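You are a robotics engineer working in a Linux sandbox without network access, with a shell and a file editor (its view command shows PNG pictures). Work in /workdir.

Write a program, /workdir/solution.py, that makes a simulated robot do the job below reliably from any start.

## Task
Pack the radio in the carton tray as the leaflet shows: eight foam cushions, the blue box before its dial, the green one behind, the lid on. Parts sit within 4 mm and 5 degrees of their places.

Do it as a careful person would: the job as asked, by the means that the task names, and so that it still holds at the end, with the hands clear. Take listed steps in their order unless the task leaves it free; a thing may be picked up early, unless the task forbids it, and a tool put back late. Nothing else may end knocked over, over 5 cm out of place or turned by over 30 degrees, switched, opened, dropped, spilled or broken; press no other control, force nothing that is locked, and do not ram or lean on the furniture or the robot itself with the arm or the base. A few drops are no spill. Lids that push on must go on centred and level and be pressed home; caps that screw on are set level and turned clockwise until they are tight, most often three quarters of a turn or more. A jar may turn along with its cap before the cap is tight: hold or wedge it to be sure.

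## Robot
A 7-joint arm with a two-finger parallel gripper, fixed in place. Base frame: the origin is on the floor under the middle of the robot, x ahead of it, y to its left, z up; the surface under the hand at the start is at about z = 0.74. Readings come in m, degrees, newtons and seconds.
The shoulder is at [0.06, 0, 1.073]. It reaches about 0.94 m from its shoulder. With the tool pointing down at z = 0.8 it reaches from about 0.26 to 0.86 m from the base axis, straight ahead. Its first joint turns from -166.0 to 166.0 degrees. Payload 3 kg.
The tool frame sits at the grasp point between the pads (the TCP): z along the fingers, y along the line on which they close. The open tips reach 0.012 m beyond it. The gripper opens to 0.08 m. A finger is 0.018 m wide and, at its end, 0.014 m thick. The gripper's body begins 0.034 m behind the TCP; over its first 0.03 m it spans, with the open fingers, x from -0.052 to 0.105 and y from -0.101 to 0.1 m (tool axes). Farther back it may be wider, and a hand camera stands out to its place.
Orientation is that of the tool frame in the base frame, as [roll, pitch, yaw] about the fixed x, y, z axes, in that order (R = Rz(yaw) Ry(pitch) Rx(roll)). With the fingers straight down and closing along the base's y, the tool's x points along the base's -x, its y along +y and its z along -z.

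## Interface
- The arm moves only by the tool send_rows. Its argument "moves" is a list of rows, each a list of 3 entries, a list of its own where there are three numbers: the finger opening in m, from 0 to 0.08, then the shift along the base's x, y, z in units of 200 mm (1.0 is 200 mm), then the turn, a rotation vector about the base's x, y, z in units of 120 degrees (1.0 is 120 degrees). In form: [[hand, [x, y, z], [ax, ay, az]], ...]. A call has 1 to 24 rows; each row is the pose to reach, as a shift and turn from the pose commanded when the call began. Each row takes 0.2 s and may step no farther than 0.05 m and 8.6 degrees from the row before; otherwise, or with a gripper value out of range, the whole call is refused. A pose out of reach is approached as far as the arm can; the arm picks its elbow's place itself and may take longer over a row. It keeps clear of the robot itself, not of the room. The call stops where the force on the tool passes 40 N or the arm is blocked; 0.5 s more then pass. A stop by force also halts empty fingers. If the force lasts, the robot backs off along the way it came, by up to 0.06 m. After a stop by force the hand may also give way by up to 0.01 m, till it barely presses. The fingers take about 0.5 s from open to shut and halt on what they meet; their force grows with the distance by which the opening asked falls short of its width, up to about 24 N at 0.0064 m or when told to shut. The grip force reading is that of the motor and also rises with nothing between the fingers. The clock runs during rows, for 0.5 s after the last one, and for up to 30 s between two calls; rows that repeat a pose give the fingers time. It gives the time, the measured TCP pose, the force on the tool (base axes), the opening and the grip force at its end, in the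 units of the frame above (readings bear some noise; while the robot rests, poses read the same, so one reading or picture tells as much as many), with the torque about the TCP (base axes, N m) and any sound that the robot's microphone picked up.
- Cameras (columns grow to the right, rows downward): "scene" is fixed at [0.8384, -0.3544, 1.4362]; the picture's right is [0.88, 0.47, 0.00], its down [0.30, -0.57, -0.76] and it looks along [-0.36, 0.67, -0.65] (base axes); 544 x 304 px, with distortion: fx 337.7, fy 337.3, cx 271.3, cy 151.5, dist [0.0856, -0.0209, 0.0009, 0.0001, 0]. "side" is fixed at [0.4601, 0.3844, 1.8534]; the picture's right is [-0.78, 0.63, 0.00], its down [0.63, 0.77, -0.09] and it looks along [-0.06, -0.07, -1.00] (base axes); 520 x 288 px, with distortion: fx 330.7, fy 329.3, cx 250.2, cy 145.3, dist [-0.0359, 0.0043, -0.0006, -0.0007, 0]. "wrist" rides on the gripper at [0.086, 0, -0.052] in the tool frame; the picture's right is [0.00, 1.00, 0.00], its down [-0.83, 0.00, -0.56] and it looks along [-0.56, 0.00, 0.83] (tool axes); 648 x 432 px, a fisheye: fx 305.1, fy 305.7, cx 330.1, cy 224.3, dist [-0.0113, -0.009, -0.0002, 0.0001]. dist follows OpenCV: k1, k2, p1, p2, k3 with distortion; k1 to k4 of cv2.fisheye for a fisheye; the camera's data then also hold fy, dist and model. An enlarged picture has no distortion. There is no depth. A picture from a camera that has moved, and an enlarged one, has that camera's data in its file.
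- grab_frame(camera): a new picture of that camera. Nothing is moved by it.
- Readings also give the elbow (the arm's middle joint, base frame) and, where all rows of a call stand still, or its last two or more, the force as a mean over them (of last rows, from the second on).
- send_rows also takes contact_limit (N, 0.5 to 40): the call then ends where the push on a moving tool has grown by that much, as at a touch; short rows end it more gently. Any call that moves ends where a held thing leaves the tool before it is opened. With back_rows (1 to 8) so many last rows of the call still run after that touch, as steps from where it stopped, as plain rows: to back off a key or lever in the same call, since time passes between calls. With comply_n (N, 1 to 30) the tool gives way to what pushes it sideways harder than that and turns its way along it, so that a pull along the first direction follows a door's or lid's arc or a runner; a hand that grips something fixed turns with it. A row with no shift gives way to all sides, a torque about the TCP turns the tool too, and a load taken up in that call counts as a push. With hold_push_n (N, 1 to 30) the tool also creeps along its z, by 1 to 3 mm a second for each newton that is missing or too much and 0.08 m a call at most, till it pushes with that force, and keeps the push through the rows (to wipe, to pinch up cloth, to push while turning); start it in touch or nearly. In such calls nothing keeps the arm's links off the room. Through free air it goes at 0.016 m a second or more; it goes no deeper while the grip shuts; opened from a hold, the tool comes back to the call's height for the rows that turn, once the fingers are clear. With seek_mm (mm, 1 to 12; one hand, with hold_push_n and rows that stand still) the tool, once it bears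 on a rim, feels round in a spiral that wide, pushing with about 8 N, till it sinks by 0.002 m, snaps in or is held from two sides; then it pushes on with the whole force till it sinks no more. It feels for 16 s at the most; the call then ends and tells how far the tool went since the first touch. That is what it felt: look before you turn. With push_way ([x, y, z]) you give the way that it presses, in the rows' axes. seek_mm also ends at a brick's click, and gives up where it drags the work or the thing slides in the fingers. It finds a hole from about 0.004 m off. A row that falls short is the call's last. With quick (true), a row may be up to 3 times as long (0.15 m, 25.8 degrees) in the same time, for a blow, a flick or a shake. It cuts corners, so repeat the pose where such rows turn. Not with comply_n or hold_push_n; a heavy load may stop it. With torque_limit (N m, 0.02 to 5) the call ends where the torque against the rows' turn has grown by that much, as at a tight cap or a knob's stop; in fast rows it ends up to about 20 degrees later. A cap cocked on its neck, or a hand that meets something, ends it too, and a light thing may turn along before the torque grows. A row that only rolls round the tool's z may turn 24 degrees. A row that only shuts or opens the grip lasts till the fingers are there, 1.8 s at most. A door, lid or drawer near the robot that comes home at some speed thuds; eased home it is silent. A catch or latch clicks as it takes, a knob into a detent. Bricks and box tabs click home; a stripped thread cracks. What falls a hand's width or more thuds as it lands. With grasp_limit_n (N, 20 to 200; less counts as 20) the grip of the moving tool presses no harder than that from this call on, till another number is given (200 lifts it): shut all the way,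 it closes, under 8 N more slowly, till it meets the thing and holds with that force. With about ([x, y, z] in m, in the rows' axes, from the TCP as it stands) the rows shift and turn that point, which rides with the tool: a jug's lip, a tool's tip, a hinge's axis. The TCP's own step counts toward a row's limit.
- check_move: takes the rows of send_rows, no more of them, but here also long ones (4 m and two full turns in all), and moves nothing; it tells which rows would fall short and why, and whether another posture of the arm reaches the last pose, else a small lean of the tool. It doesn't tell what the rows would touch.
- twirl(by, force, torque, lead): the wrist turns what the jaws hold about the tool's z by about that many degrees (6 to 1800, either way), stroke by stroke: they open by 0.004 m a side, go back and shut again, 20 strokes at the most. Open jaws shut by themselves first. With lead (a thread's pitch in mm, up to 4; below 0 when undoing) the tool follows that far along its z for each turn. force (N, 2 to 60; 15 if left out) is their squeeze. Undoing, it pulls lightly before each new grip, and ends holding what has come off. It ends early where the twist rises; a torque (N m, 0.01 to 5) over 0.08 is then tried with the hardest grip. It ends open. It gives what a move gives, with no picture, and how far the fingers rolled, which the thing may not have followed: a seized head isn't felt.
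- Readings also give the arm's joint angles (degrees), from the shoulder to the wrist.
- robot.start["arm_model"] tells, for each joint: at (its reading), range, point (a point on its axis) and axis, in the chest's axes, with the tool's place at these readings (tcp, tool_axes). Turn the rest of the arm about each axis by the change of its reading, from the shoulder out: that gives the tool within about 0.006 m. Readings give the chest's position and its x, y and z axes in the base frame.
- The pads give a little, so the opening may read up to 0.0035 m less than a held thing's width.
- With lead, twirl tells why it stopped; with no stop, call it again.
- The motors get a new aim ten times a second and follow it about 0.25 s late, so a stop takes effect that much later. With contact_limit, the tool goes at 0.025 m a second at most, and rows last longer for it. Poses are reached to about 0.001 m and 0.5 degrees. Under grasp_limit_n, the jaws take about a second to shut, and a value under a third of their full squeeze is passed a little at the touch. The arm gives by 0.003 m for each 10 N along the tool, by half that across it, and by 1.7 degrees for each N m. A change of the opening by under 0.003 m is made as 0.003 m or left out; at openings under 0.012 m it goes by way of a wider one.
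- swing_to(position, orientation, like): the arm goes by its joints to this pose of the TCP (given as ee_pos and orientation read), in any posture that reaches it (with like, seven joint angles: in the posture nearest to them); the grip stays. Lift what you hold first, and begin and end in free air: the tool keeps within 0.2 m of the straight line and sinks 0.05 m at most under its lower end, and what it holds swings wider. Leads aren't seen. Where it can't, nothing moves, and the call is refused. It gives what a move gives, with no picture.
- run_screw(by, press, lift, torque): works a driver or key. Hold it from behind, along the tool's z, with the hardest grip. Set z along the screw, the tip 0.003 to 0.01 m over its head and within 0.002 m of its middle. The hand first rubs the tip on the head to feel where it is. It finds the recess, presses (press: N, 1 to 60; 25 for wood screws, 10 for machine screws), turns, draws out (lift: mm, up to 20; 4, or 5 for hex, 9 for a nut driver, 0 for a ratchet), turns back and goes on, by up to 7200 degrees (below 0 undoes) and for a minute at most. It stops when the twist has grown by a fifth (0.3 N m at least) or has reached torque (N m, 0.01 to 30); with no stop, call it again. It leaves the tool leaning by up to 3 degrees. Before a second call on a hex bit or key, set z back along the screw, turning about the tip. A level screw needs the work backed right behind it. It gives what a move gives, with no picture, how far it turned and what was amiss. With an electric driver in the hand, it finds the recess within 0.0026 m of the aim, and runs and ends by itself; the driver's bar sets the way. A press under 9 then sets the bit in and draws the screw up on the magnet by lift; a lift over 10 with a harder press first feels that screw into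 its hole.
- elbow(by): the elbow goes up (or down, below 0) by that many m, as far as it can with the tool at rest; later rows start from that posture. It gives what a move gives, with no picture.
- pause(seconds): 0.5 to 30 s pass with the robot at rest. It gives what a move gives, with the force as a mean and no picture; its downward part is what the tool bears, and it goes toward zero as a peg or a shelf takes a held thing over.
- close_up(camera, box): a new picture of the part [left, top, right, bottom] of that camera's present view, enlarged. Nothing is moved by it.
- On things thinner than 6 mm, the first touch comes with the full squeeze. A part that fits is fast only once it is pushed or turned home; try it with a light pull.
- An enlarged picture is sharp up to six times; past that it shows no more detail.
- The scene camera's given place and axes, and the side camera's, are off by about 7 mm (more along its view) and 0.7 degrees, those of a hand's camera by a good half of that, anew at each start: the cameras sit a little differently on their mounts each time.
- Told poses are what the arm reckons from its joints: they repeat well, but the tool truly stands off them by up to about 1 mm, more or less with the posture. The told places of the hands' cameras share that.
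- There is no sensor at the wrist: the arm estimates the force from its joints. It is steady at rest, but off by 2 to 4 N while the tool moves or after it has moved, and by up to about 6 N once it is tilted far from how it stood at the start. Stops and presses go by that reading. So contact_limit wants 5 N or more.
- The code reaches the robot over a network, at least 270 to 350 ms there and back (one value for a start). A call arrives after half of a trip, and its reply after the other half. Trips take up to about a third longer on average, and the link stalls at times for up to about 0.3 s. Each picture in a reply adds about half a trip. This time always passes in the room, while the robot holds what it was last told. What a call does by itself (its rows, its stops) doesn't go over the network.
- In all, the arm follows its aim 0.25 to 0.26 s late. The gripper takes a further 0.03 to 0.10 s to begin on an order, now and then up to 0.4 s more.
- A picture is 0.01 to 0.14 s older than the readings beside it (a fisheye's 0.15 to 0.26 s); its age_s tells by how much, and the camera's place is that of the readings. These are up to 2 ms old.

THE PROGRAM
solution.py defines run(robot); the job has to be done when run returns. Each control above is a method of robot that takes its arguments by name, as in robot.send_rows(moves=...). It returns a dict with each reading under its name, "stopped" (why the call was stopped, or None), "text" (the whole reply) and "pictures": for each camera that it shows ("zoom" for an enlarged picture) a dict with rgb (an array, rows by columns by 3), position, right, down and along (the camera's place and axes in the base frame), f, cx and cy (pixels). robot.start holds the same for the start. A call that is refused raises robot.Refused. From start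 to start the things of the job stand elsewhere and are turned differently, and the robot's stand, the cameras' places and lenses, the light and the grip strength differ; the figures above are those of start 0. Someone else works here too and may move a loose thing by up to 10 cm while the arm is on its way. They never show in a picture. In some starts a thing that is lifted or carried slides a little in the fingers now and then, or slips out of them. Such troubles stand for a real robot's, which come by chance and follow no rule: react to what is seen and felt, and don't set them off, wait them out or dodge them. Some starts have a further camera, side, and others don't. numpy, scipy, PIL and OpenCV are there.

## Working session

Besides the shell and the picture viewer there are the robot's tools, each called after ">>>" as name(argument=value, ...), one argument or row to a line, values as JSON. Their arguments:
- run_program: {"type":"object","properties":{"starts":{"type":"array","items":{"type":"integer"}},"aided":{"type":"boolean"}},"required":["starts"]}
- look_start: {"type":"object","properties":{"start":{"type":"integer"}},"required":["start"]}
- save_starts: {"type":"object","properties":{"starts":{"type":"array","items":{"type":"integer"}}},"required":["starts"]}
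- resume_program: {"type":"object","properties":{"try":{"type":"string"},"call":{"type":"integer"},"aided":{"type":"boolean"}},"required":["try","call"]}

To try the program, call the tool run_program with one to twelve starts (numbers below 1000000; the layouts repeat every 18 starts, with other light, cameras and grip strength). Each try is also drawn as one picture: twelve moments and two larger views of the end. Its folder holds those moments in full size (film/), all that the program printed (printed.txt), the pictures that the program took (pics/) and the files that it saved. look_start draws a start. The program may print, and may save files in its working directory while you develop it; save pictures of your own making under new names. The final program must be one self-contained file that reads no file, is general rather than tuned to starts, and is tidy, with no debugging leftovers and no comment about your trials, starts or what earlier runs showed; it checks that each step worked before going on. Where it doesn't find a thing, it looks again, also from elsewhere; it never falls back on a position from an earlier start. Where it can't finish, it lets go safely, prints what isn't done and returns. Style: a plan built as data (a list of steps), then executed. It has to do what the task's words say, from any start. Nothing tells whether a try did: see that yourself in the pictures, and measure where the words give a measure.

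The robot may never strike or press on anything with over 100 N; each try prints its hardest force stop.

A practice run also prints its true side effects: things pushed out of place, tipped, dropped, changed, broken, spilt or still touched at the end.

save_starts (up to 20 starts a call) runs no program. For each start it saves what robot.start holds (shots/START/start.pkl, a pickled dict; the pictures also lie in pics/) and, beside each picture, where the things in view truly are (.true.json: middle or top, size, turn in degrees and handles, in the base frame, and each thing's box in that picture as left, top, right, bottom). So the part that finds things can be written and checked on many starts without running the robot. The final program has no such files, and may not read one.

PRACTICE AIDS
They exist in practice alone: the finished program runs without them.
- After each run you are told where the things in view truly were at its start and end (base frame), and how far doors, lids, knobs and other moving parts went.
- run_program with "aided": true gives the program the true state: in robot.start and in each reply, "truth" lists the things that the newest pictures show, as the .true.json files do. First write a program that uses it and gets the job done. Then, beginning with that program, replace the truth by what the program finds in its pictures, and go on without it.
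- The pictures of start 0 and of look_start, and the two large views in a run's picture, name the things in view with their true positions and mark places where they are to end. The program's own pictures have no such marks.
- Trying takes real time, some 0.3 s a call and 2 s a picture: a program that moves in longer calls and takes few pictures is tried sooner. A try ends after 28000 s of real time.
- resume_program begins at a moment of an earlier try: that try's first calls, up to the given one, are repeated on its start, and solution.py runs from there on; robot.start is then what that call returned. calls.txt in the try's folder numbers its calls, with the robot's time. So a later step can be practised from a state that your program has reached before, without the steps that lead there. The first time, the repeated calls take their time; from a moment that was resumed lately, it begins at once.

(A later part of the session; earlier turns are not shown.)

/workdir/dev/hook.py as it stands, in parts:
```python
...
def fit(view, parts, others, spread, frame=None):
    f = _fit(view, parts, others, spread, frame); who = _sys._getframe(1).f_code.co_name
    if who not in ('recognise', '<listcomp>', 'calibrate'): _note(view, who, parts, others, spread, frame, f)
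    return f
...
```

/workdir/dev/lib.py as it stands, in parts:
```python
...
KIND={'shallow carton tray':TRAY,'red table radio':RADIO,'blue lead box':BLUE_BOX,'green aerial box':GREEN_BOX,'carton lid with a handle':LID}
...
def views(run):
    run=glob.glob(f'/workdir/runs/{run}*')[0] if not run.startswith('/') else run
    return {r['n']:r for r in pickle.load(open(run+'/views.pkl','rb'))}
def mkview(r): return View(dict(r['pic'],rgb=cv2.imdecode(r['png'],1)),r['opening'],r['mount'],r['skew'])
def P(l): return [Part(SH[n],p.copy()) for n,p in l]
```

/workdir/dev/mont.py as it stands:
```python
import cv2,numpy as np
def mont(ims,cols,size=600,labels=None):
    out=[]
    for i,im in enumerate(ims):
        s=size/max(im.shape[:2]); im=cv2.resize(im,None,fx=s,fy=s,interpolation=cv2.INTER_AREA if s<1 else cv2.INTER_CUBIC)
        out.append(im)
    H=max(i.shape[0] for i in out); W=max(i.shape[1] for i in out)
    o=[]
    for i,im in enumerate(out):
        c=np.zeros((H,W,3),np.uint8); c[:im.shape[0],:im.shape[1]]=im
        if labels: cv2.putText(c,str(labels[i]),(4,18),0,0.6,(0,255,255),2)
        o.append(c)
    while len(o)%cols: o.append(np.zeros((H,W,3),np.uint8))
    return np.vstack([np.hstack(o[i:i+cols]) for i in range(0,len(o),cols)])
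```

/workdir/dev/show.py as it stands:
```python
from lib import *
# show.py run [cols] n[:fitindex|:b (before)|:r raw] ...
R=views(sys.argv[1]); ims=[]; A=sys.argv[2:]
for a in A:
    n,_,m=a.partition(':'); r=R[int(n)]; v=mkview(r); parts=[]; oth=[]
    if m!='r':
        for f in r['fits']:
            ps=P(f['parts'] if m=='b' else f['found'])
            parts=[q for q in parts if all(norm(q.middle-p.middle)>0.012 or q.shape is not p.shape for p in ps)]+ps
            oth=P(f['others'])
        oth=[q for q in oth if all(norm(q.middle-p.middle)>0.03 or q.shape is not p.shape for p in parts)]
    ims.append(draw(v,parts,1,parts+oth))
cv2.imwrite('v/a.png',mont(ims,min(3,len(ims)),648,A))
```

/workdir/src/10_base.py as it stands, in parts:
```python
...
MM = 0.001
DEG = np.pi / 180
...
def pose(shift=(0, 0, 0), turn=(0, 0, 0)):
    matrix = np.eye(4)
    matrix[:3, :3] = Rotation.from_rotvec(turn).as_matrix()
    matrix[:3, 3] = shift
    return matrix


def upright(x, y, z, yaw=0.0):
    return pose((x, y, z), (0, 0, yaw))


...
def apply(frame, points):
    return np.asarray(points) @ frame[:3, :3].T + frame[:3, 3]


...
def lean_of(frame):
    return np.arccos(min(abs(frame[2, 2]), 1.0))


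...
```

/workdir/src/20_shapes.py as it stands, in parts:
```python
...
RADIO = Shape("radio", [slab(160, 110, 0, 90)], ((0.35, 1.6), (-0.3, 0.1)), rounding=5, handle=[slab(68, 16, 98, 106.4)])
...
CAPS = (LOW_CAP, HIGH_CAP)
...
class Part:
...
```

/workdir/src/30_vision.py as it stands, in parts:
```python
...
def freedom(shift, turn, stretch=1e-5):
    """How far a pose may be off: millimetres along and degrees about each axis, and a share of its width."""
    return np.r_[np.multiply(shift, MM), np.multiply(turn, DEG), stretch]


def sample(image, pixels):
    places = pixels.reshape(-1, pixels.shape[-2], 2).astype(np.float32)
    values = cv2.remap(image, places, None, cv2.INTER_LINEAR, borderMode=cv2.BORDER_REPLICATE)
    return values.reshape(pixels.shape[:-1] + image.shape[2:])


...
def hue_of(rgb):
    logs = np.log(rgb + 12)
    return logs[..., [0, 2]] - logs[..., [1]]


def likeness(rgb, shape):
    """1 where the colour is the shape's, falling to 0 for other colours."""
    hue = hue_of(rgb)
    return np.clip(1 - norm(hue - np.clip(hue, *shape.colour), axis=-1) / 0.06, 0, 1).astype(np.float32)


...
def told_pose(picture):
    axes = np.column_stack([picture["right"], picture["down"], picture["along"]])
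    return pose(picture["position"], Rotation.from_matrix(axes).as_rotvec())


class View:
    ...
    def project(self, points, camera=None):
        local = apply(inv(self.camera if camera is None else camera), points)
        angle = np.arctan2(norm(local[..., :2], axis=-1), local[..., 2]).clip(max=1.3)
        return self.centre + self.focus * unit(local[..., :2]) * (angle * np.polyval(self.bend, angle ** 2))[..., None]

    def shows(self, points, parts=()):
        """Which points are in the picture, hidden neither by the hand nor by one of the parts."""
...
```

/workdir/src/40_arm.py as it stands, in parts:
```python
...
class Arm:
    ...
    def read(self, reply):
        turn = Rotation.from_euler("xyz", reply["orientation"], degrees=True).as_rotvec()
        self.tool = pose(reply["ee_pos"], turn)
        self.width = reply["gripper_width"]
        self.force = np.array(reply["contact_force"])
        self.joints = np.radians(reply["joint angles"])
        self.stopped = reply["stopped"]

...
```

```bash
cd /workdir; awk '/STEP 7/{p=1} /STEP 9/{p=0} p' runs/021_start1/log.txt | grep -v JOINTS| cut -c1-170; echo; awk '/STEP 2/{p=1} /STEP 4/{p=0} p' runs/021_start5/log.txt | grep -v JOINTS| cut -c1-250 | head -40
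```

```text
[129 265s] STEP 7 blue box
[131 270s]   v41 inspect blue boxx1 0.84/129 moved [-1.3 -3.7  3.4][-1.5 -1.4  1. ] vs [ 2.2 -0.9  0.1] yaw 0.7 tilt 2.1/0
[131 270s]   v41 inspect blue boxx1 0.83/129 moved [-2.8  3.4  0.2][ 0. -0. -1.] vs [ 0.1 -0.5  0.2] yaw -0.3 tilt 0.1/0
[131 270s] CHOOSE blue box (0, -64.5, -18, 0) (0, 'head -12 pitch 0')
[133 274s]   v42 pick blue boxx1 0.93/89 moved [-0.2  0.2 -0. ][ 0.  -0.   0.3] vs [-0.2 -0.5  0.1] yaw -0.1 tilt 0.1/0
[136 279s] fingers 0 -> 12.5 F [-0.3  0.2 -1.2]
[137 279s]   v43 see_held blue boxx1 0.92/80 moved [-0.  -1.  -0.7][-0.2 -0.1  0.1]-2 
[140 286s]   v44 see_held blue boxx1 0.90/80 moved [-0.1 -0.1  0. ][-0.1  0.1 -0.1]-1 
[140 286s]   v44 see_pack trayx6 0.87/271 moved [-0.3 -0.2  0.1][-0.   0.1 -0.1]-0 vs [-0.1 -0.8 -0.1] yaw -0.3 tilt 0.1/0
[143 293s]   v45 see_held blue boxx1 0.87/79 moved [ 0.7 -0.  -0.6][-0.   0.3 -0.1]0 
[143 293s]   v45 see_pack trayx6 0.85/267 moved [-0.3  0.2  0.6][-0.1  0.   0. ]-0 vs [ 0.1 -1.1  0.4] yaw -0.3 tilt 0.1/0
[145 297s] send_rows STOP row 2: touch [490.9 361.7 865.2] F [-1.5, -0.3, -0.3] T [0.26, -0.21, 0.04] w 0.012 []
[145 297s] lower True [ 0.3 -0.1  1.2][ 0.1 -0.   0. ] [-1.5 -0.3 -0.3]
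[146 299s] fingers 27 -> 27.1 F [-1.5 -0.2 -0.6]
[148 300s]   v46 see_pack trayx6 0.86/279 moved [ 0.3 -0.2  0.3][-0.1  0.  -0. ]-0 vs [-0.1 -0.8  0.1] yaw -0.3 tilt 0.1/0
[148 300s]   v46 is_seated blue boxx1 0.81/76 moved [1.7 0.9 0.6][-0.1  0.  -0. ] vs [-0.1  0.3  0.3] yaw -0.4 tilt 0.1/0
[148 300s] SEATED blue box True [2.1 0.6 0. ][ 0.  0. -0.]
[148 300s] STEP 8 green box
[150 305s]   v47 inspect green boxx1 0.81/129 moved [-1.4 -3.3  1.2][-1.6 -1.   1.3] vs [ 2.2 -1.8 -0.6] yaw 1.2 tilt 1.9/0
[150 305s]   v47 inspect green boxx1 0.78/129 moved [-2.7  3.6 -0. ][ 0.   0.  -1.2] vs [-0.2 -1.3 -0. ] yaw 0.0 tilt 0.0/0
[150 305s] CHOOSE green box (0, 64.5, -18, 180) (0, 'head -8 pitch 0')
[152 309s]   v48 pick green boxx1 0.91/89 moved [ 0.3 -0.2 -0. ][-0.  -0.  -0.1] vs [ 0.1 -1.2 -0.1] yaw -0.1 tilt 0.0/0
[155 314s] fingers 0 -> 12.2 F [0.1 0.6 0.1]
[156 314s]   v49 see_held green boxx1 0.90/80 moved [ 0.2 -0.6 -0.7][-0.1 -0.1  0.1]-3 
[159 321s]   v50 see_held green boxx1 0.89/80 moved [-0.2 -0.2 -0. ][-0.   0.2  0. ]2 
[159 321s]   v50 see_pack trayx7 0.84/303 moved [-0.7  0.5 -0. ][-0.  -0.   0.1]-0 vs [ 0.3 -1.6 -0.2] yaw -0.2 tilt 0.0/0
[162 328s]   v51 see_held green boxx1 0.83/73 moved [ 1.5 -0.  -1. ][ 0.1  0.7 -0.1]-1 
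[162 328s]   v51 see_pack trayx7 0.82/306 moved [-0.  -0.3  0.4][0.1 0.1 0.1]-0 vs [ 0.5 -1.4  0.2] yaw -0.1 tilt 0.1/0
[164 332s] send_rows STOP row 2: touch [543.6 480.1 865.3] F [0.2, -1.7, -0.2] T [0.25, -0.01, 0.08] w 0.0115 []
[164 332s] lower True [ 0.7 -0.4  1.6][-0.3 -0.1  0.1] [ 0.2 -1.7 -0.2]
[165 333s] fingers 27 -> 26.6 F [ 0.3 -1.5 -0.7]
[167 335s]   v52 see_pack trayx7 0.84/317 moved [ 0.5 -0.1  0.2][ 0.  -0.1 -0. ]-0 vs [ 0. -1. -0.] yaw -0.2 tilt 0.1/0
[167 335s]   v52 is_seated green boxx1 0.76/80 moved [ 3.9 -0.9 -0.4][-0.1  0.  -0.1] vs [ 0.4 -2.5 -0.7] yaw -0.3 tilt 0.1/0
[172 348s]   v53 see_pack trayx7 0.77/355 moved [0.2 0.4 0.1][ 0.2  0.  -0. ]0 vs [-0.3 -1.4 -0.1] yaw -0.2 tilt 0.2/0
[172 348s]   v53 is_seated green boxx1 0.76/69 moved [ 2.5 -0.3 -0.1][ 0.  -0.   1.6] vs [-0.7 -1.4 -0.4] yaw 1.5 tilt 0.0/0
[175 352s]   v54 see_pack trayx7 0.78/363 moved [-0.  -0.1 -0.1][ 0.2  0.1 -0. ]0 vs [-0.3 -1.3 -0.3] yaw -0.2 tilt 0.2/0
[175 352s]   v54 is_seated green boxx1 0.77/87 moved [ 2.3 -1.2 -0.2][0.  0.  0.2] vs [-1.2 -2.2 -0.5] yaw 0.1 tilt 0.0/0
[175 352s] SEATED green box False [ 1.6 -0.2  1.5][-0.3 -0.2  0.1]
[178 360s]   v55 inspect green boxx1 0.81/50 moved [ 5.  -1.3 -6.3][-2.1  0.2 -0.1] vs [ 2.2 -1.  -5.1] yaw -0.3 tilt 2.4/0
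[178 360s]   v55 inspect green boxx1 0.79/50 moved [-2.   1.7 -0.2][-0.  -0.   1.3] vs [ 0.1 -1.  -0.5] yaw 1.0 tilt 0.0/0
[178 360s] CHOOSE green box (0, 64.5, -18, 180) (0, 'head -112 pitch 0')
[180 364s]   v56 pick green boxx1 0.76/82 moved [ 0.3 -1.6  0.2][ 0.1  0.  -1.3] vs [-0.3 -2.6 -0.3] yaw -0.2 tilt 0.0/0
[183 370s] fingers 0 -> 11.8 F [ 1.  -0.3 -1.5]
[184 370s]   v57 see_held green boxx1 0.82/67 moved [ 1.4 -1.  -0.8][-1.1 -0.3 -0.1]-0 
[187 374s]   v58 see_held green boxx1 0.89/80 moved [-0.6 -0.2 -0. ][-0.1  0.3  0. ]-1 
[187 374s]   v58 see_pack trayx7 0.83/310 moved [-0.8 -0.3  0.1][-0.1  0.   0. ]-0 vs [ 0.6 -1.2 -0.1] yaw -0.2 tilt 0.1/0
[190 381s]   v59 see_held green boxx1 0.87/80 moved [-1.5 -0.   1. ][ 0.1 -0.6  0.1]2 
[190 381s]   v59 see_pack trayx7 0.82/307 moved [0.3 0.2 0.3][ 0.1  0.  -0. ]-0 vs [ 0.3 -1.3  0.1] yaw -0.2 tilt 0.1/0
[192 385s] send_rows STOP row 2: touch [539.8 481.2 864.7] F [1.1, 0.9, 0.5] T [0.25, 0.03, 0.16] w 0.0118 []
[192 385s] lower True [ 0.3 -0.3 -1. ][ 0.  -0.1  0. ] [1.1 0.9 0.5]
[193 386s] fingers 27 -> 26.6 F [1.1 0.8 0.4]
[195 388s]   v60 see_pack trayx7 0.84/316 moved [-0.1  0.1  0.2][0. 0. 0.]-0 vs [ 0.4 -1.4 -0. ] yaw -0.1 tilt 0.0/0
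[195 388s]   v60 is_seated green boxx1 0.72/76 moved [ 3.7 -1.1 -0. ][-0.1  0.  -0.1] vs [ 5.5 -4.2 -0.3] yaw -0.4 tilt 0.1/0
[199 399s]   v61 see_pack trayx7 0.77/350 moved [ 0.7  0.1 -0.1][ 0.2  0.  -0. ]0 vs [-0.3 -1.2 -0.3] yaw -0.1 tilt 0.2/0
[199 399s]   v61 is_seated green boxx1 0.81/86 moved [-3.7 -1.5 -0.1][0.  0.1 0.5] vs [-1.5 -1.8 -0.4] yaw 0.2 tilt 0.1/0
[202 404s]   v62 see_pack trayx7 0.78/361 moved [-0.1 -0.1  0.1][ 0.2  0.1 -0. ]0 vs [-0.2 -1.2 -0.1] yaw -0.2 tilt 0.2/0
[202 404s]   v62 is_seated green boxx1 0.68/86 moved [-3.6 -1.8 -0.1][-0.  -0.1 -0.1] vs [-1.7 -2.  -0.4] yaw -0.3 tilt 0.1/0
[202 404s] SEATED green box False [ 0.7 -0.2 -1.1][ 0.  -0.1  0.1]
[205 412s]   v63 inspect green boxx1 0.81/50 moved [ 0.3 -1.4 -4.5][-2.4 -0.3 -0.6] vs [ 2.7 -0.7 -5.9] yaw -0.8 tilt 2.5/0
[205 412s]   v63 inspect green boxx1 0.76/50 moved [-3.1  1.3 -0.2][-0. -0.  2.] vs [-0.2 -0.7 -0.5] yaw 1.2 tilt 0.1/0
[205 412s] CHOOSE green box (0, 64.5, -18, 180) (0, 'head -112 pitch 0')
[207 416s]   v64 pick green boxx1 0.74/75 moved [ 0.6 -1.3 -0.1][-0.  -0.  -1.3] vs [-0.2 -2.2 -0.6] yaw -0.1 tilt 0.1/0
[210 421s] fingers 0 -> 11.8 F [ 0.1 -0.5  0.4]
[211 421s]   v65 see_held green boxx1 0.84/57 moved [ 1.8 -1.5 -1.1][-1.2 -0.3 -0. ]-1 
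[214 426s]   v66 see_held green boxx1 0.90/80 moved [-0.6 -0.3 -0.2][-0.   0.6  0. ]-1 
[214 426s]   v66 see_pack trayx7 0.84/311 moved [-0.6  0.1 -0. ][-0.1 -0.   0. ]-0 vs [ 0.3 -1.4 -0.2] yaw -0.2 tilt 0.1/0
[217 432s]   v67 see_held green boxx1 0.82/72 moved [ 1.  -0.  -0.8][ 0.1  0.6 -0.1]-3 
[217 432s]   v67 see_pack trayx7 0.83/303 moved [ 0.2 -0.1  0.4][0.  0.1 0. ]-0 vs [ 0.2 -1.2  0.2] yaw -0.1 tilt 0.1/0
[219 437s] lower True [0.2 0.5 1.2][ 0.1  0.  -0.1] [ 1.7 -1.4  2.6]
[220 438s] fingers 27 -> 26.6 F [ 1.  -0.5 -0.9]
[222 440s]   v68 see_pack trayx7 0.83/316 moved [-0.   0.1  0.1][-0. -0. -0.]-0 vs [ 0.2 -1.3 -0.1] yaw -0.2 tilt 0.0/0
[222 440s]   v68 is_seated green boxx1 0.75/74 moved [ 1.6 -1.3  0.1][ 0.1 -0.   0.1] vs [-0.7 -1.9 -0.2] yaw 0.7 tilt 0.1/0
[222 440s] SEATED green box True [ 1.7 -0.8  0. ][0. 0. 0.]

[52 125s] STEP 2 low cushion 2
[57 134s]   v19 inspect lowx1 0.76/188 moved [4.2 7.  6.7][ 0.5  0.4 -0.9] vs [-1.2 -0.5  0.1] yaw -0.6 tilt 0.6/0
[57 134s]   v19 inspect lowx1 0.75/188 moved [ 0.1 -0.1 -0.1][ 0.1  0.  -0. ] vs [-1.2 -0.4 -0.1] yaw -0.6 tilt 0.1/0
[57 134s] CHOOSE low (71.3, -46.3, 3.7, 90) (0, 'head 24 pitch 0')
[60 139s]   v20 pick lowx1 0.75/153 moved [-0.4  0.4 -0.2][-0.   0.   0.3] vs [-1.3  0.1 -0.2] yaw -0.4 tilt 0.1/0
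[63 144s] fingers 0 -> 7.9 F [-0.8  0.5  0.6]
[64 144s]   v21 see_held lowx1 0.78/91 moved [ 1.2  0.7 -1.1][-1.1  0.   0.1]-2 
[67 151s]   v22 see_held lowx1 0.81/90 moved [ 1.3  0.3 -1.2][ 0.3 -1.4  0.1]-4 
[67 151s]   v22 see_pack trayx2 0.74/282 moved [-0.5  0.1 -0.3][-0.   0.2 -0.1]-0 vs [-0.2  0.1 -0.5] yaw -0.6 tilt 0.2/0
[69 155s] lower True [ 3.9 -0.1 -1.5][ 0.1 -0.1  0.3] [0.  0.7 0.7]
[71 158s] fingers 32 -> 32.0 F [0.6 0.8 1.1]
[73 160s]   v23 see_pack trayx2 0.72/264 moved [ 1.  -0.9 -0.3][-0.   0.2 -0.3]-0 vs [-0.8  0.4 -0.5] yaw 0.1 tilt 0.2/0
[73 160s]   v23 is_seated lowx1 0.81/136 moved [ 2.1  1.4 -0.2][ 0.  -0.  -0.4] vs [-1.1  0.2 -0.5] yaw 0.3 tilt 0.0/0
[73 160s] SEATED low True [1.2 0.4 0. ][0.  0.  0.1]
[73 160s] STEP 3 low cushion 3
[91 195s] discover [('radio', [593, 20]), ('high', [228, 517]), ('high', [359, 549]), ('high', [303, 465]), ('high', [435, 495]), ('blue box', [678, -59]), ('green box', [712, -86]), ('lid', [753, 122])] missing ['low', 'low']
[110 256s] discover [('radio', [593, 20]), ('high', [228, 517]), ('high', [359, 549]), ('high', [303, 465]), ('high', [435, 495]), ('blue box', [678, -59]), ('green box', [712, -86]), ('lid', [753, 122]), ('low', [249, 386]), ('low', [325, 335])] mis
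[115 292s]   v38 inspect lowx1 0.76/217 moved [-0.   0.2  0.3][-0.8 -0.1  0.9] vs [-0.9  0.3 -0. ] yaw 0.1 tilt 0.9/0
[115 292s]   v38 inspect lowx1 0.75/217 moved [-0.1  0.2 -0.2][-0.1 -0.  -0.2] vs [-0.8  0.4 -0.2] yaw -0.1 tilt 0.1/0
[115 292s] CHOOSE low (71.3, 46.3, 3.7, 180) (0, 'head 47 pitch 0')
[120 301s]   v39 pick lowx1 0.86/129 moved [-0.2  0.4  0.4][ 0.1 -0.1 -0.3] vs [-0.8 -0.   0.2] yaw -0.4 tilt 0.1/0
[124 307s] fingers 0 -> 7.9 F [-0.2  0.5  1.8]
[125 307s]   v40 see_held lowx1 0.77/101 moved [ 2.4  0.6 -8.6][ 0.1 -0.6  0.1]-4 
[132 321s]   v41 see_held lowx1 0.80/101 moved [0.1 0.3 0.3][0.  0.4 0. ]-4 
[132 321s]   v41 see_pack trayx3 0.76/317 moved [-0.5 -0.5  0.6][ 0. -0.  0.]0 vs [-0.1  0.6  0.4] yaw 0.1 tilt 0.0/0
[135 327s] lower True [ 3.1  0.  -1.5][ 0.1 -0.   0.1] [1.2 0.  1.2]
[138 331s] fingers 32 -> 32.0 F [-0.4  1.2  0.6]
[141 334s]   v42 see_pack trayx3 0.78/336 moved [5.2 1.4 0.4][-0.1 -0.  -1.2]0 vs [-0.4  0.6  0.2] yaw -0.1 tilt 0.1/0
[141 334s]   v42 is_seated lowx1 0.77/98 moved [-0.7  1.8  0.2][-0.   0.  -0.9] vs [-0.   0.1 -0.1] yaw 0.2 tilt 0.0/0
[144 339s]   v43 see_pack trayx3 0.75/434 moved [0.1 0.4 0.1][-0.  -0.1  0.1]0 vs [-0.7  0.2 -0.1] yaw 0.0 tilt 0.1/0
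[144 339s]   v43 is_seated lowx1 0.79/114 moved [-1.1  1.4  0.2][ 0.1 -0.  -1.3] vs [-0.6 -0.2 -0.1] yaw -0.1 tilt 0.1/0
[144 339s] SEATED low True [2.6 0.2 0. ][ 0.   0.  -0.1]
```

```bash
cd /workdir; awk '/^\[119 /,/^\[141 /' runs/021_start5/log.txt | cut -c1-170|head -20; grep -n "^\[12[0-9] " runs/021_start5/log.txt | cut -c1-150; python dev/show.py 021_start5 39 40 41 21 22 1:r
```

```text
[119 301s] elbow JOINTS [-83.5, -11.1, 139.5, 147.6, 17.5, 24.6, -104.1] [0.0992, 0.1281, 1.3709]
[120 301s]   v39 pick lowx1 0.86/129 moved [-0.2  0.4  0.4][ 0.1 -0.1 -0.3] vs [-0.8 -0.   0.2] yaw -0.4 tilt 0.1/0
[121 303s] send_rows JOINTS [-86.8, -16.0, 144.1, 146.7, 25.5, 21.9, -110.1] [0.1, 0.154, 1.358]
[122 304s] elbow JOINTS [-86.7, -16.0, 144.1, 146.7, 25.5, 21.9, -110.1] [0.1, 0.154, 1.358]
[123 306s] send_rows JOINTS [-88.4, -21.0, 147.5, 145.3, 34.4, 19.8, -116.5] [0.0989, 0.1788, 1.343]
[124 307s] send_rows JOINTS [-88.4, -21.0, 147.5, 145.3, 34.4, 19.8, -116.6] [0.0989, 0.1788, 1.343]
[124 307s] fingers 0 -> 7.9 F [-0.2  0.5  1.8]
[125 307s]   v40 see_held lowx1 0.77/101 moved [ 2.4  0.6 -8.6][ 0.1 -0.6  0.1]-4 
[126 309s] send_rows JOINTS [-81.6, -14.9, 138.8, 147.0, 25.0, 23.5, -109.6] [0.0929, 0.1478, 1.3618]
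[127 311s] elbow JOINTS [-108.0, -11.3, 162.6, 147.5, 9.4, 22.1, -98.5] [0.127, 0.125, 1.3669]
[128 316s] send_rows JOINTS [-86.5, -27.8, 126.5, 135.4, 41.2, 34.8, 1.1] [0.1151, 0.1952, 1.33]
[129 317s] elbow JOINTS [-102.3, -20.6, 141.4, 136.8, 26.4, 29.7, 11.6] [0.1471, 0.157, 1.346]
[130 320s] send_rows JOINTS [-102.2, -26.2, 138.2, 132.8, 34.6, 31.9, 33.2] [0.155, 0.179, 1.3289]
[131 321s] elbow JOINTS [-111.0, -23.1, 146.5, 133.6, 26.8, 29.7, 38.4] [0.17, 0.1589, 1.3371]
[132 321s]   v41 see_held lowx1 0.80/101 moved [0.1 0.3 0.3][0.  0.4 0. ]-4 
[132 321s]   v41 see_pack trayx3 0.76/317 moved [-0.5 -0.5  0.6][ 0. -0.  0.]0 vs [-0.1  0.6  0.4] yaw 0.1 tilt 0.0/0
[133 323s] send_rows JOINTS [-110.3, -23.2, 146.0, 133.8, 26.3, 29.1, 39.0] [0.1681, 0.16, 1.336]
[134 324s] elbow JOINTS [-121.1, -20.8, 156.1, 134.4, 17.7, 27.4, 45.1] [0.183, 0.1389, 1.3419]
[135 327s] send_rows JOINTS [-118.4, -27.7, 154.8, 132.6, 27.9, 24.4, 37.8] [0.1922, 0.171, 1.318]
[135 327s] lower True [ 3.1  0.  -1.5][ 0.1 -0.   0.1] [1.2 0.  1.2]
89:[120 301s]   v39 pick lowx1 0.86/129 moved [-0.2  0.4  0.4][ 0.1 -0.1 -0.3] vs [-0.8 -0.   0.2] yaw -0.4 tilt 0.1/0
90:[121 303s] send_rows JOINTS [-86.8, -16.0, 144.1, 146.7, 25.5, 21.9, -110.1] [0.1, 0.154, 1.358]
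91:[122 304s] elbow JOINTS [-86.7, -16.0, 144.1, 146.7, 25.5, 21.9, -110.1] [0.1, 0.154, 1.358]
92:[123 306s] send_rows JOINTS [-88.4, -21.0, 147.5, 145.3, 34.4, 19.8, -116.5] [0.0989, 0.1788, 1.343]
93:[124 307s] send_rows JOINTS [-88.4, -21.0, 147.5, 145.3, 34.4, 19.8, -116.6] [0.0989, 0.1788, 1.343]
94:[124 307s] fingers 0 -> 7.9 F [-0.2  0.5  1.8]
95:[125 307s]   v40 see_held lowx1 0.77/101 moved [ 2.4  0.6 -8.6][ 0.1 -0.6  0.1]-4 
96:[126 309s] send_rows JOINTS [-81.6, -14.9, 138.8, 147.0, 25.0, 23.5, -109.6] [0.0929, 0.1478, 1.3618]
97:[127 311s] elbow JOINTS [-108.0, -11.3, 162.6, 147.5, 9.4, 22.1, -98.5] [0.127, 0.125, 1.3669]
98:[128 316s] send_rows JOINTS [-86.5, -27.8, 126.5, 135.4, 41.2, 34.8, 1.1] [0.1151, 0.1952, 1.33]
99:[129 317s] elbow JOINTS [-102.3, -20.6, 141.4, 136.8, 26.4, 29.7, 11.6] [0.1471, 0.157, 1.346]
```

View /workdir/v/a.png

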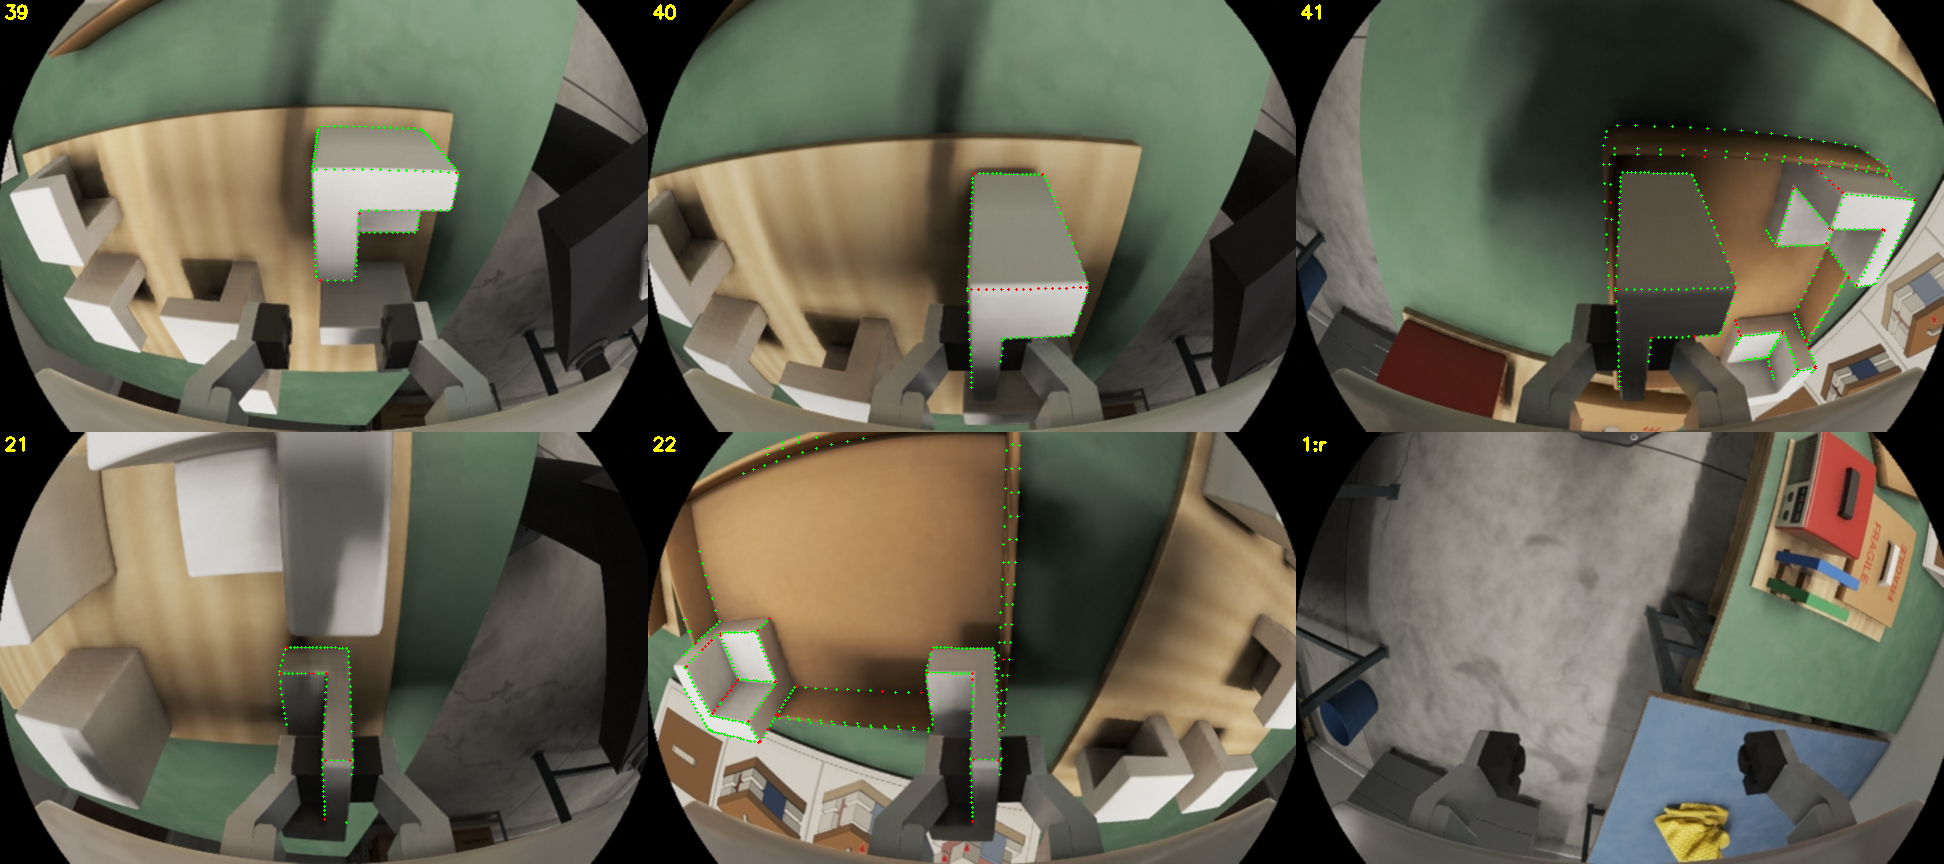

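```bash
cd /workdir; cat > dev/held.py <<'E'
from lib import *
# held.py run... : fitted held part vs truth, in the tool frame
for run in sys.argv[1:]:
    R=views(run); print(run)
    for n,r in R.items():
        for f in r['fits']:
            if f['who']!='see_held': continue
            v_tool=told_pose(r['pic'])@inv(r['mount'])
            out=[]
            for key in ('parts','found'):
                p=P(f[key])[0]
                c=apply(p.pose,(0,0,p.shape.blocks[:,1,2].max()/2))
                L=[x for x in r['truth'] if (x['name']=='foam cushion cap' and p.shape in CAPS) or KIND.get(x['name']) is p.shape]
                if not L: break
                x=min(L,key=lambda x:norm(c-x['centre']))
                out.append(((c-x['centre'])@v_tool[:3,:3]/MM).round(1))
            if out: print(n,p.shape.name[-10:],round(f['score'],2),*out,'tilt',x['tilt'],round(lean_of(p.pose@np.diag([1/norm(p.pose[:3,k]) for k in range(3)]+[1]))/DEG,1), x['size'])
E
python dev/held.py 021_start5
```

```text
021_start5
16 ens upward 0.81 [-0.7 10.5  0.6] [ 0.6 11.2 -0.4] tilt 1 2.0 [0.056, 0.056, 0.056]
17 ens upward 0.8 [ 0.4 10.  -0.3] [ 0.9 10.5 -1.9] tilt 0 0.3 [0.056, 0.056, 0.056]
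21 ens upward 0.78 [-3.9  9.3  3.1] [-2.7 10.6  2.2] tilt 2 1.2 [0.056, 0.056, 0.056]
22 ens upward 0.81 [-2.1  9.8  3.2] [-1.2 10.3  1.7] tilt 1 1.5 [0.056, 0.056, 0.056]
40 ens upward 0.77 [ -3.6 -10.    7.9] [-1.4 -9.8 -0.6] tilt 1 0.9 [0.056, 0.056, 0.056]
41 ens upward 0.8 [ -0.1 -10.1  -0.5] [  0.1 -10.1  -0.3] tilt 1 0.1 [0.056, 0.056, 0.056]
46 ens upward 0.73 [-1.1 -9.2  1.7] [ 0.8 -8.9 -0.9] tilt 2 1.7 [0.056, 0.056, 0.056]
47 ens upward 0.65 [ 0.  -8.3 -1.3] [ 0.3 -8.7 -1.5] tilt 5 1.4 [0.056, 0.056, 0.056]
51 radio 0.76 [ 0.4 -0.5 -0.2] [ 0.5 -0.4 -0.6] tilt 0 0.1 [0.16, 0.11, 0.106]
52 radio 0.81 [ 1.2  0.1 -0.1] [1.2 0.  0. ] tilt 0 0.1 [0.16, 0.11, 0.106]
58 blue box 0.93 [0.1 1.6 0.3] [ 0.7  1.5 -0.5] tilt 1 0.5 [0.076, 0.015, 0.12]
59 blue box 0.92 [ 1.3 -0.3 -0.7] [ 1.1 -0.3 -0.7] tilt 0 0.1 [0.076, 0.015, 0.12]
60 blue box 0.87 [ 1.2 -0.6 -0.5] [ 3.2 -0.6 -1.5] tilt 0 0.8 [0.076, 0.015, 0.12]
65 green box 0.91 [0.3 0.7 0.3] [ 1.3  0.4 -0.5] tilt 1 0.5 [0.076, 0.015, 0.12]
66 green box 0.91 [ 0.7 -0.  -0.2] [ 0.7  0.1 -0.3] tilt 0 0.3 [0.076, 0.015, 0.12]
67 green box 0.87 [ 1.1  0.4 -1.1] [ 2.   0.2 -1.6] tilt 0 0.5 [0.076, 0.015, 0.12]
71 s downward 0.72 [-0.6 -0.1  0.1] [-0.1  0.7  0.2] tilt 90 1.1 [0.056, 0.056, 0.056]
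72 s downward 0.77 [0.2 0.3 0. ] [0.1 0.6 0. ] tilt 90 1.2 [0.056, 0.056, 0.056]
76 s downward 0.79 [-1.7  1.2  0.6] [-0.   1.5  0.1] tilt 90 0.9 [0.056, 0.056, 0.056]
77 s downward 0.83 [-0.1  0.3 -0.2] [-0.2  0.4 -0.1] tilt 90 0.8 [0.056, 0.056, 0.056]
81 s downward 0.74 [ 0.1 -0.2  0.4] [ 0.3  0.6 -0.2] tilt 89 0.6 [0.056, 0.056, 0.056]
82 s downward 0.68 [-0.3  0.2 -0. ] [-0.3  0.5 -0.1] tilt 90 0.9 [0.056, 0.056, 0.056]
86 s downward 0.82 [-1.8  0.3  0.2] [-0.1  0.5 -0.2] tilt 90 0.9 [0.056, 0.056, 0.056]
87 s downward 0.82 [ 0.1  0.1 -0.5] [-0.   0.1 -0.5] tilt 90 0.3 [0.056, 0.056, 0.056]
94 lid 0.75 [ 0.4 -0.3  0. ] [ 0.5  0.3 -0.5] tilt 0 0.0 [0.207, 0.157, 0.048]
95 lid 0.74 [1.4 0.6 0.2] [1.3 0.6 0.2] tilt 0 0.1 [0.207, 0.157, 0.048]
```

```bash
cd /workdir; cat > dev/held2.py <<'E'
from lib import *
TIGHT=freedom((0.15,1.2,0.15),(1,0.1,1))
rows=[]
for run in sys.argv[1:]:
    R=views(run); last=None; rel=None
    for n,r in R.items():
        fs=[f for f in r['fits'] if f['who']=='see_held']
        if not fs: last=None; continue
        f=fs[0]; v=mkview(r); p=P(f['parts'])[0]; oth=P(f['others'])
        if last is None: rel=inv(v.tool)@p.pose
        p=Part(p.shape,v.tool@rel); last=n
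        L=[x for x in r['truth'] if (x['name']=='foam cushion cap' and p.shape in CAPS) or KIND.get(x['name']) is p.shape]
        if not L: continue
        def err(q):
            c=apply(q.pose,(0,0,p.shape.blocks[:,1,2].max()/2)); x=min(L,key=lambda x:norm(c-x['centre']))
            return ((c-x['centre'])@v.tool[:3,:3]/MM)[[0,2]].round(1)
        a=fit(v,[p],oth,np.r_[TIGHT[:6],f['spread'][6]],v.tool); b=fit(v,[p],oth,f['spread'],v.tool)
        pick=b if b.score>a.score+0.04 else a
        rel=inv(v.tool)@pick.parts[0].pose
        print(run[-2:],n,p.shape.name[-8:],f"{a.score:.2f} {b.score:.2f}",err(a.parts[0]),err(b.parts[0]),'*' if pick is b else '')
E
python dev/held2.py 021_start1 021_start3 021_start5 021_start6 021_start8 018_start7 > v/h.txt; grep -E "box" v/h.txt | awk '{printf "%s | ", $0; if (NR%2==0) print ""}'; echo; grep -E "radio|lid" v/h.txt | awk '{printf "%s | ", $0; if (NR%2==0) print ""}'; echo; grep -E "ward" v/h.txt | grep -E "^(t3|t5|t8)" | awk '{printf "%s | ", $0; if (NR%2==0) print ""}'
```

```text
t1 43 blue box 0.92 0.92 [ 0.5 -0.2] [ 0.6 -0.8]  | t1 44 blue box 0.91 0.90 [-0.4 -0. ] [-0.3 -0.4]  | 
t1 45 blue box 0.89 0.86 [ 0.1 -0.4] [ 1.7 -1.5]  | t1 49 reen box 0.90 0.90 [ 0.2 -0. ] [ 0.4 -0.6]  | 
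t1 50 reen box 0.89 0.90 [0.2 0.2] [ 0.4 -0.3]  | t1 51 reen box 0.83 0.83 [-0.9 -0.5] [ 1.1 -1.8]  | 
t1 57 reen box 0.82 0.82 [-1.6 -0.1] [-0.4 -0.9]  | t1 58 reen box 0.89 0.89 [-1.  -0.2] [-0.3 -0.9]  | 
t1 59 reen box 0.86 0.87 [-0.8  0.1] [-0.6 -0.2]  | t1 65 reen box 0.81 0.84 [-1.9  0.6] [-0.4 -0.4]  | 
t1 66 reen box 0.89 0.90 [-1.5  0.2] [ 0.1 -0.9]  | t1 67 reen box 0.84 0.83 [-1.7  0.2] [ 1.1 -1.5]  | 
t3 43 blue box 0.91 0.91 [ 0.2 -0.3] [ 0.1 -0.3]  | t3 44 blue box 0.94 0.94 [-0.5 -0.6] [-0.4 -0.8]  | 
t3 45 blue box 0.85 0.86 [ 0.2 -0.5] [ 1.2 -1.2]  | t3 49 reen box 0.89 0.90 [-0.  -0.4] [ 0.  -0.7]  | 
t3 50 reen box 0.90 0.90 [-0.3 -0.4] [-0.2 -0.7]  | t3 51 reen box 0.89 0.89 [ 0.1 -0.3] [ 0.2 -0.6]  | 
t5 58 blue box 0.93 0.93 [0.1 0.3] [ 0.7 -0.5]  | t5 59 blue box 0.92 0.92 [ 0.8 -0. ] [ 1.1 -0.6]  | 
t5 60 blue box 0.88 0.87 [0.8 0.1] [ 2.8 -1.3]  | t5 65 reen box 0.91 0.91 [0.4 0.2] [ 1.3 -0.5]  | 
t5 66 reen box 0.92 0.91 [-0.1  0.4] [ 0.7 -0.2]  | t5 67 reen box 0.86 0.85 [ 0.3 -0.5] [ 1.7 -1.5]  | 
t6 43 blue box 0.92 0.92 [-0.9  0.2] [ 0.  -0.6]  | t6 44 blue box 0.92 0.93 [-0.9  0. ] [-0.2 -0.6]  | 
t6 45 blue box 0.86 0.86 [-0.4  0. ] [-0.4 -0.2]  | t6 49 reen box 0.89 0.90 [-0.8 -0. ] [ 0.  -0.4]  | 
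t6 50 reen box 0.89 0.88 [-0.4 -0.5] [ 0.2 -0.9]  | t6 51 reen box 0.85 0.85 [-1.1  0. ] [-0.4 -0.4]  | 
t8 43 blue box 0.92 0.92 [ 0.7 -0.2] [ 0.6 -0.2]  | t8 44 blue box 0.94 0.93 [0.3 0. ] [ 0.4 -0.2]  | 
t8 45 blue box 0.90 0.90 [0. 0.] [ 1.  -0.6]  | t8 49 reen box 0.91 0.91 [0.5 0.1] [ 0.7 -0.3]  | 
t8 50 reen box 0.91 0.91 [-0.5  0.1] [-0.2 -0.3]  | t8 51 reen box 0.89 0.90 [0.2 0.2] [-0.1  0.2]  | 
t7 38 blue box 0.90 0.90 [ 0.3 -0.5] [ 0.4 -0.7]  | t7 39 blue box 0.90 0.90 [ 0.4 -0.5] [ 2.  -1.5]  | 
t7 45 blue box 0.89 0.89 [-0.7  0.9] [ 0.4 -0.2]  | t7 46 blue box 0.90 0.90 [-0.1  0.3] [-3.1  1.4]  | 
t7 60 reen box 0.62 0.90 [ 0.6 -7.8] [ 0.8 -1. ] * | t7 61 reen box 0.83 0.81 [ 0.6 -0.4] [ 2.5 -1.5]  | 
t7 71 reen box 0.92 0.92 [-0.5  0.2] [ 0.5 -1.2]  | t7 72 reen box 0.88 0.88 [-0.2  1.2] [ 1.5 -0.8]  | 

t1 36 radio 0.81 0.82 [-0.4 -0.5] [-0.4 -0.7]  | t1 37 radio 0.81 0.83 [ 0.4 -0.1] [ 0.4 -0.1]  | 
t1 95 lid 0.71 0.71 [-0.6 -0.2] [-0.5 -0.3]  | t1 96 lid 0.66 0.66 [-0.4 -0.3] [-0.4 -0.4]  | 
t3 36 radio 0.86 0.87 [-1.6 -0.3] [-1.4 -0.5]  | t3 37 radio 0.80 0.83 [-0.3  0.4] [-2.  -0.5]  | 
t3 78 lid 0.77 0.77 [ 0.3 -0.6] [ 0.1 -0.6]  | t3 79 lid 0.75 0.75 [-0.8 -0.1] [-1. -0.]  | 
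t5 51 radio 0.77 0.76 [ 0.5 -0.5] [ 0.5 -0.6]  | t5 52 radio 0.82 0.81 [1.2 0. ] [1.2 0. ]  | 
t5 94 lid 0.76 0.75 [ 0.5 -0.4] [ 0.5 -0.5]  | t5 95 lid 0.74 0.74 [1.3 0.2] [1.3 0.2]  | 
t6 36 radio 0.87 0.86 [-1.3 -0.4] [-1.1 -0.8]  | t6 37 radio 0.84 0.85 [-2.4 -0.3] [-0.9 -0.3]  | 
t6 85 lid 0.73 0.73 [-0.9 -0.3] [-0.9 -0.3]  | t6 86 lid 0.67 0.67 [-0.2 -0.2] [-0.2 -0.2]  | 
t8 36 radio 0.78 0.79 [-0.  -0.3] [ 0.1 -0. ]  | t8 37 radio 0.80 0.80 [-0.1 -0.3] [-0.1 -0.2]  | 
t8 79 lid 0.78 0.78 [ 0.5 -0. ] [ 0.7 -0.1]  | t8 80 lid 0.79 0.79 [-0.6 -0.4] [-0.6 -0.4]  | 
t7 32 radio 0.76 0.76 [ 0.7 -0.4] [ 0.8 -0.5]  | t7 97 lid 0.74 0.73 [ 0.3 -0.4] [ 0.2 -0.4]  | 

t3 16 s upward 0.78 0.77 [-2.4  2.4] [-2.8  1.6]  | t3 17 s upward 0.73 0.74 [-0.8  0.7] [-0.1 -1. ]  | 
t3 21 s upward 0.79 0.83 [-0.9  1. ] [-0.4 -0.5] * | t3 22 s upward 0.87 0.87 [-1.4 -0.4] [-1.3 -0.5]  | 
t3 26 s upward 0.65 0.77 [-1.6  1.3] [-0.5 -1.1] * | t3 27 s upward 0.77 0.78 [ 1.1 -1. ] [ 1.1 -0.9]  | 
t3 31 s upward 0.64 0.76 [0.3 0.6] [-0.3 -0.9] * | t3 32 s upward 0.77 0.76 [-0.6 -0.6] [-0.7 -0.5]  | 
t3 55 downward 0.68 0.73 [-1.9 -0.1] [-5.1  1.9] * | t3 56 downward 0.71 0.75 [-3.1  1.9] [ 0.3 -0.5] * | 
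t3 60 downward 0.75 0.79 [ 0.1 -0.1] [ 0.3 -0.3]  | t3 61 downward 0.62 0.62 [-1.3  0.4] [-1.2  0.3]  | 
t3 65 downward 0.73 0.74 [-1.9  0.4] [-0.8 -0.5]  | t3 66 downward 0.68 0.68 [-1.4 -0.1] [-0.7 -0.5]  | 
t3 70 downward 0.73 0.77 [-1.9  0.2] [-1.2 -1.3] * | t3 71 downward 0.68 0.81 [ 0.7 -1.1] [0.2 0.2] * | 
t5 16 s upward 0.79 0.81 [-0.5  0.9] [ 0.6 -0.4]  | t5 17 s upward 0.80 0.82 [-0.7  0.7] [ 0.5 -1.3]  | 
t5 21 s upward 0.78 0.78 [-3.7  3.4] [-2.7  2.2]  | t5 22 s upward 0.79 0.79 [-3.2  4.1] [-1.9  2.3]  | 
t5 40 s upward 0.48 0.77 [-3.2  8. ] [-1.4 -0.6] * | t5 41 s upward 0.79 0.79 [ 0.2 -0.5] [ 0.3 -0.5]  | 
t5 46 s upward 0.70 0.73 [-1.   1.6] [ 0.8 -0.9]  | t5 47 s upward 0.60 0.66 [-1.8  1.5] [ 0.1 -1.2] * | 
t5 71 downward 0.64 0.72 [-0.5  0.1] [-0.1  0.2] * | t5 72 downward 0.77 0.77 [0.2 0. ] [0.2 0. ]  | 
t5 76 downward 0.64 0.79 [-1.6  0.7] [-0.   0.1] * | t5 77 downward 0.82 0.82 [-0.  -0.2] [-0.1 -0.2]  | 
t5 81 downward 0.75 0.74 [-0.   0.1] [ 0.3 -0.2]  | t5 82 downward 0.66 0.68 [-0.7  0.2] [-0.4 -0. ]  | 
t5 86 downward 0.67 0.82 [-1.6  0.4] [-0.1 -0.2] * | t5 87 downward 0.80 0.82 [ 0.1 -0.5] [-0.1 -0.5]  | 
t8 16 s upward 0.76 0.74 [-1.2  0.4] [-1.9  1.5]  | t8 17 s upward 0.81 0.80 [-0.1  0.2] [-1.6  2.2]  | 
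t8 21 s upward 0.74 0.81 [1.8 0.5] [-0.2 -0. ] * | t8 22 s upward 0.81 0.81 [-1.7  0.6] [-1.7  0.8]  | 
t8 26 s upward 0.73 0.73 [-1.9  0.6] [-4.1  2. ]  | t8 27 s upward 0.74 0.77 [-0.7  0.6] [ 0.3 -0. ]  | 
t8 31 s upward 0.78 0.76 [-0.1  0.1] [ 0.1 -0.3]  | t8 32 s upward 0.79 0.78 [-0.9  0.5] [-0.6  0.2]  | 
t8 55 downward 0.71 0.70 [-1.1  0.2] [-2.6  1. ]  | t8 56 downward 0.69 0.70 [-0.2  0.6] [ 0.9 -0.1]  | 
t8 60 downward 0.76 0.77 [ 0.6 -0. ] [ 0.5 -0.1]  | t8 61 downward 0.72 0.72 [-0.2  0.2] [-0.1  0.2]  | 
t8 65 downward 0.77 0.84 [ 0.9 -0.1] [0.6 0.3] * | t8 66 downward 0.77 0.77 [0.9 0.7] [1.1 0.5]  | 
t8 70 downward 0.76 0.84 [1.1 0.2] [0.9 0.6] * | t8 71 downward 0.79 0.79 [0.  0.3] [0.3 0.1]  | 
```

```bash
cd /workdir; cat > dev/dial.py <<'E'
from lib import *
import re
for run in sys.argv[1:]:
    R=views(run); log=open(glob.glob(f'runs/{run}*')[0]+'/log.txt').read()
    seg=log.split('STEP 6')[1].split('STEP 7')[0]
    for n in map(int,re.findall(r'v(\d+) see_pack',seg)):
        r=R[n]; v=mkview(r); radio=[p for p in P(r['fits'][0]['found']) if p.shape is RADIO][0]
        panel = np.mgrid[-65:65:27j, -55.5:-55.5:1j, 45:80:8j].reshape(3, -1).T * MM
        for side in (radio.pose, radio.pose @ upright(0, 0, 0, np.pi)):
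            pts=apply(side,panel); sh=v.shows(pts,[radio])
            if sh.mean()>0.5:
                rgb=sample(v.rgb,v.project(pts))[sh]; top=sample(v.rgb,v.project(apply(radio.pose,RADIO.skin)))
                print(run,n,'like',likeness(rgb,RADIO).mean().round(2),'hue',np.median(hue_of(rgb),axis=0),'top',np.median(hue_of(top),axis=0),np.median(rgb,axis=0))
E
python dev/dial.py 021_start1 021_start3 021_start4 021_start5 021_start6 021_start8 018_start7 016_start0; python dev/show.py 021_start4 46:r 47:r 48:r 1:r 2:r 3:r
```

```text
021_start1 39 like 0.49 hue [ 0.38 -0.18] top [ 0.75 -0.06] [66.48 38.7  29.36]
021_start1 40 like 0.0 hue [ 0.01 -0.13] top [ 0.88 -0.1 ] [72.12 72.32 61.47]
021_start3 39 like 0.0 hue [ 0.05 -0.19] top [ 0.7  -0.09] [62.77 59.52 46.53]
021_start3 40 like 1.0 hue [ 0.73 -0.24] top [ 0.87 -0.13] [88.71 33.02 23.04]
021_start4 46 like 0.0 hue [ 0.03 -0.16] top [ 0.84 -0.16] [102.1   99.2   80.09]
021_start4 47 like 0.01 hue [ 0.03 -0.15] top [ 0.84 -0.16] [102.55  99.04  78.8 ]
021_start4 48 like 0.0 hue [ 0.02 -0.18] top [ 0.84 -0.16] [111.69 109.26  90.81]
021_start5 54 like 0.2 hue [ 0.29 -0.22] top [ 0.77 -0.12] [62.92 40.61 29.87]
021_start5 55 like 0.0 hue [ 0.07 -0.17] top [ 0.94 -0.16] [63.96 59.74 49.51]
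021_start6 39 like 0.87 hue [ 0.57 -0.27] top [ 0.67 -0.14] [74.41 33.24 22.89]
021_start6 40 like 0.0 hue [ 0.02 -0.22] top [ 0.87 -0.17] [70.49 69.69 55.63]
021_start8 39 like 1.0 hue [ 0.8  -0.21] top [ 0.9  -0.11] [78.92 26.45 18.7 ]
021_start8 40 like 0.0 hue [ 0.01 -0.16] top [ 0.76 -0.07] [53.07 52.5  46.13]
018_start7 34 like 0.84 hue [ 0.45 -0.15] top [ 0.67 -0.04] [49.41 24.6  19.13]
018_start7 35 like 0.0 hue [-0.01 -0.14] top [ 0.84 -0.06] [50.94 51.31 44.19]
016_start0 39 like 0.0 hue [ 0.02 -0.2 ] top [ 0.72 -0.1 ] [55.49 54.01 42.6 ]
016_start0 40 like 1.0 hue [ 0.7  -0.22] top [ 0.85 -0.15] [106.98  43.17  31.93]
```

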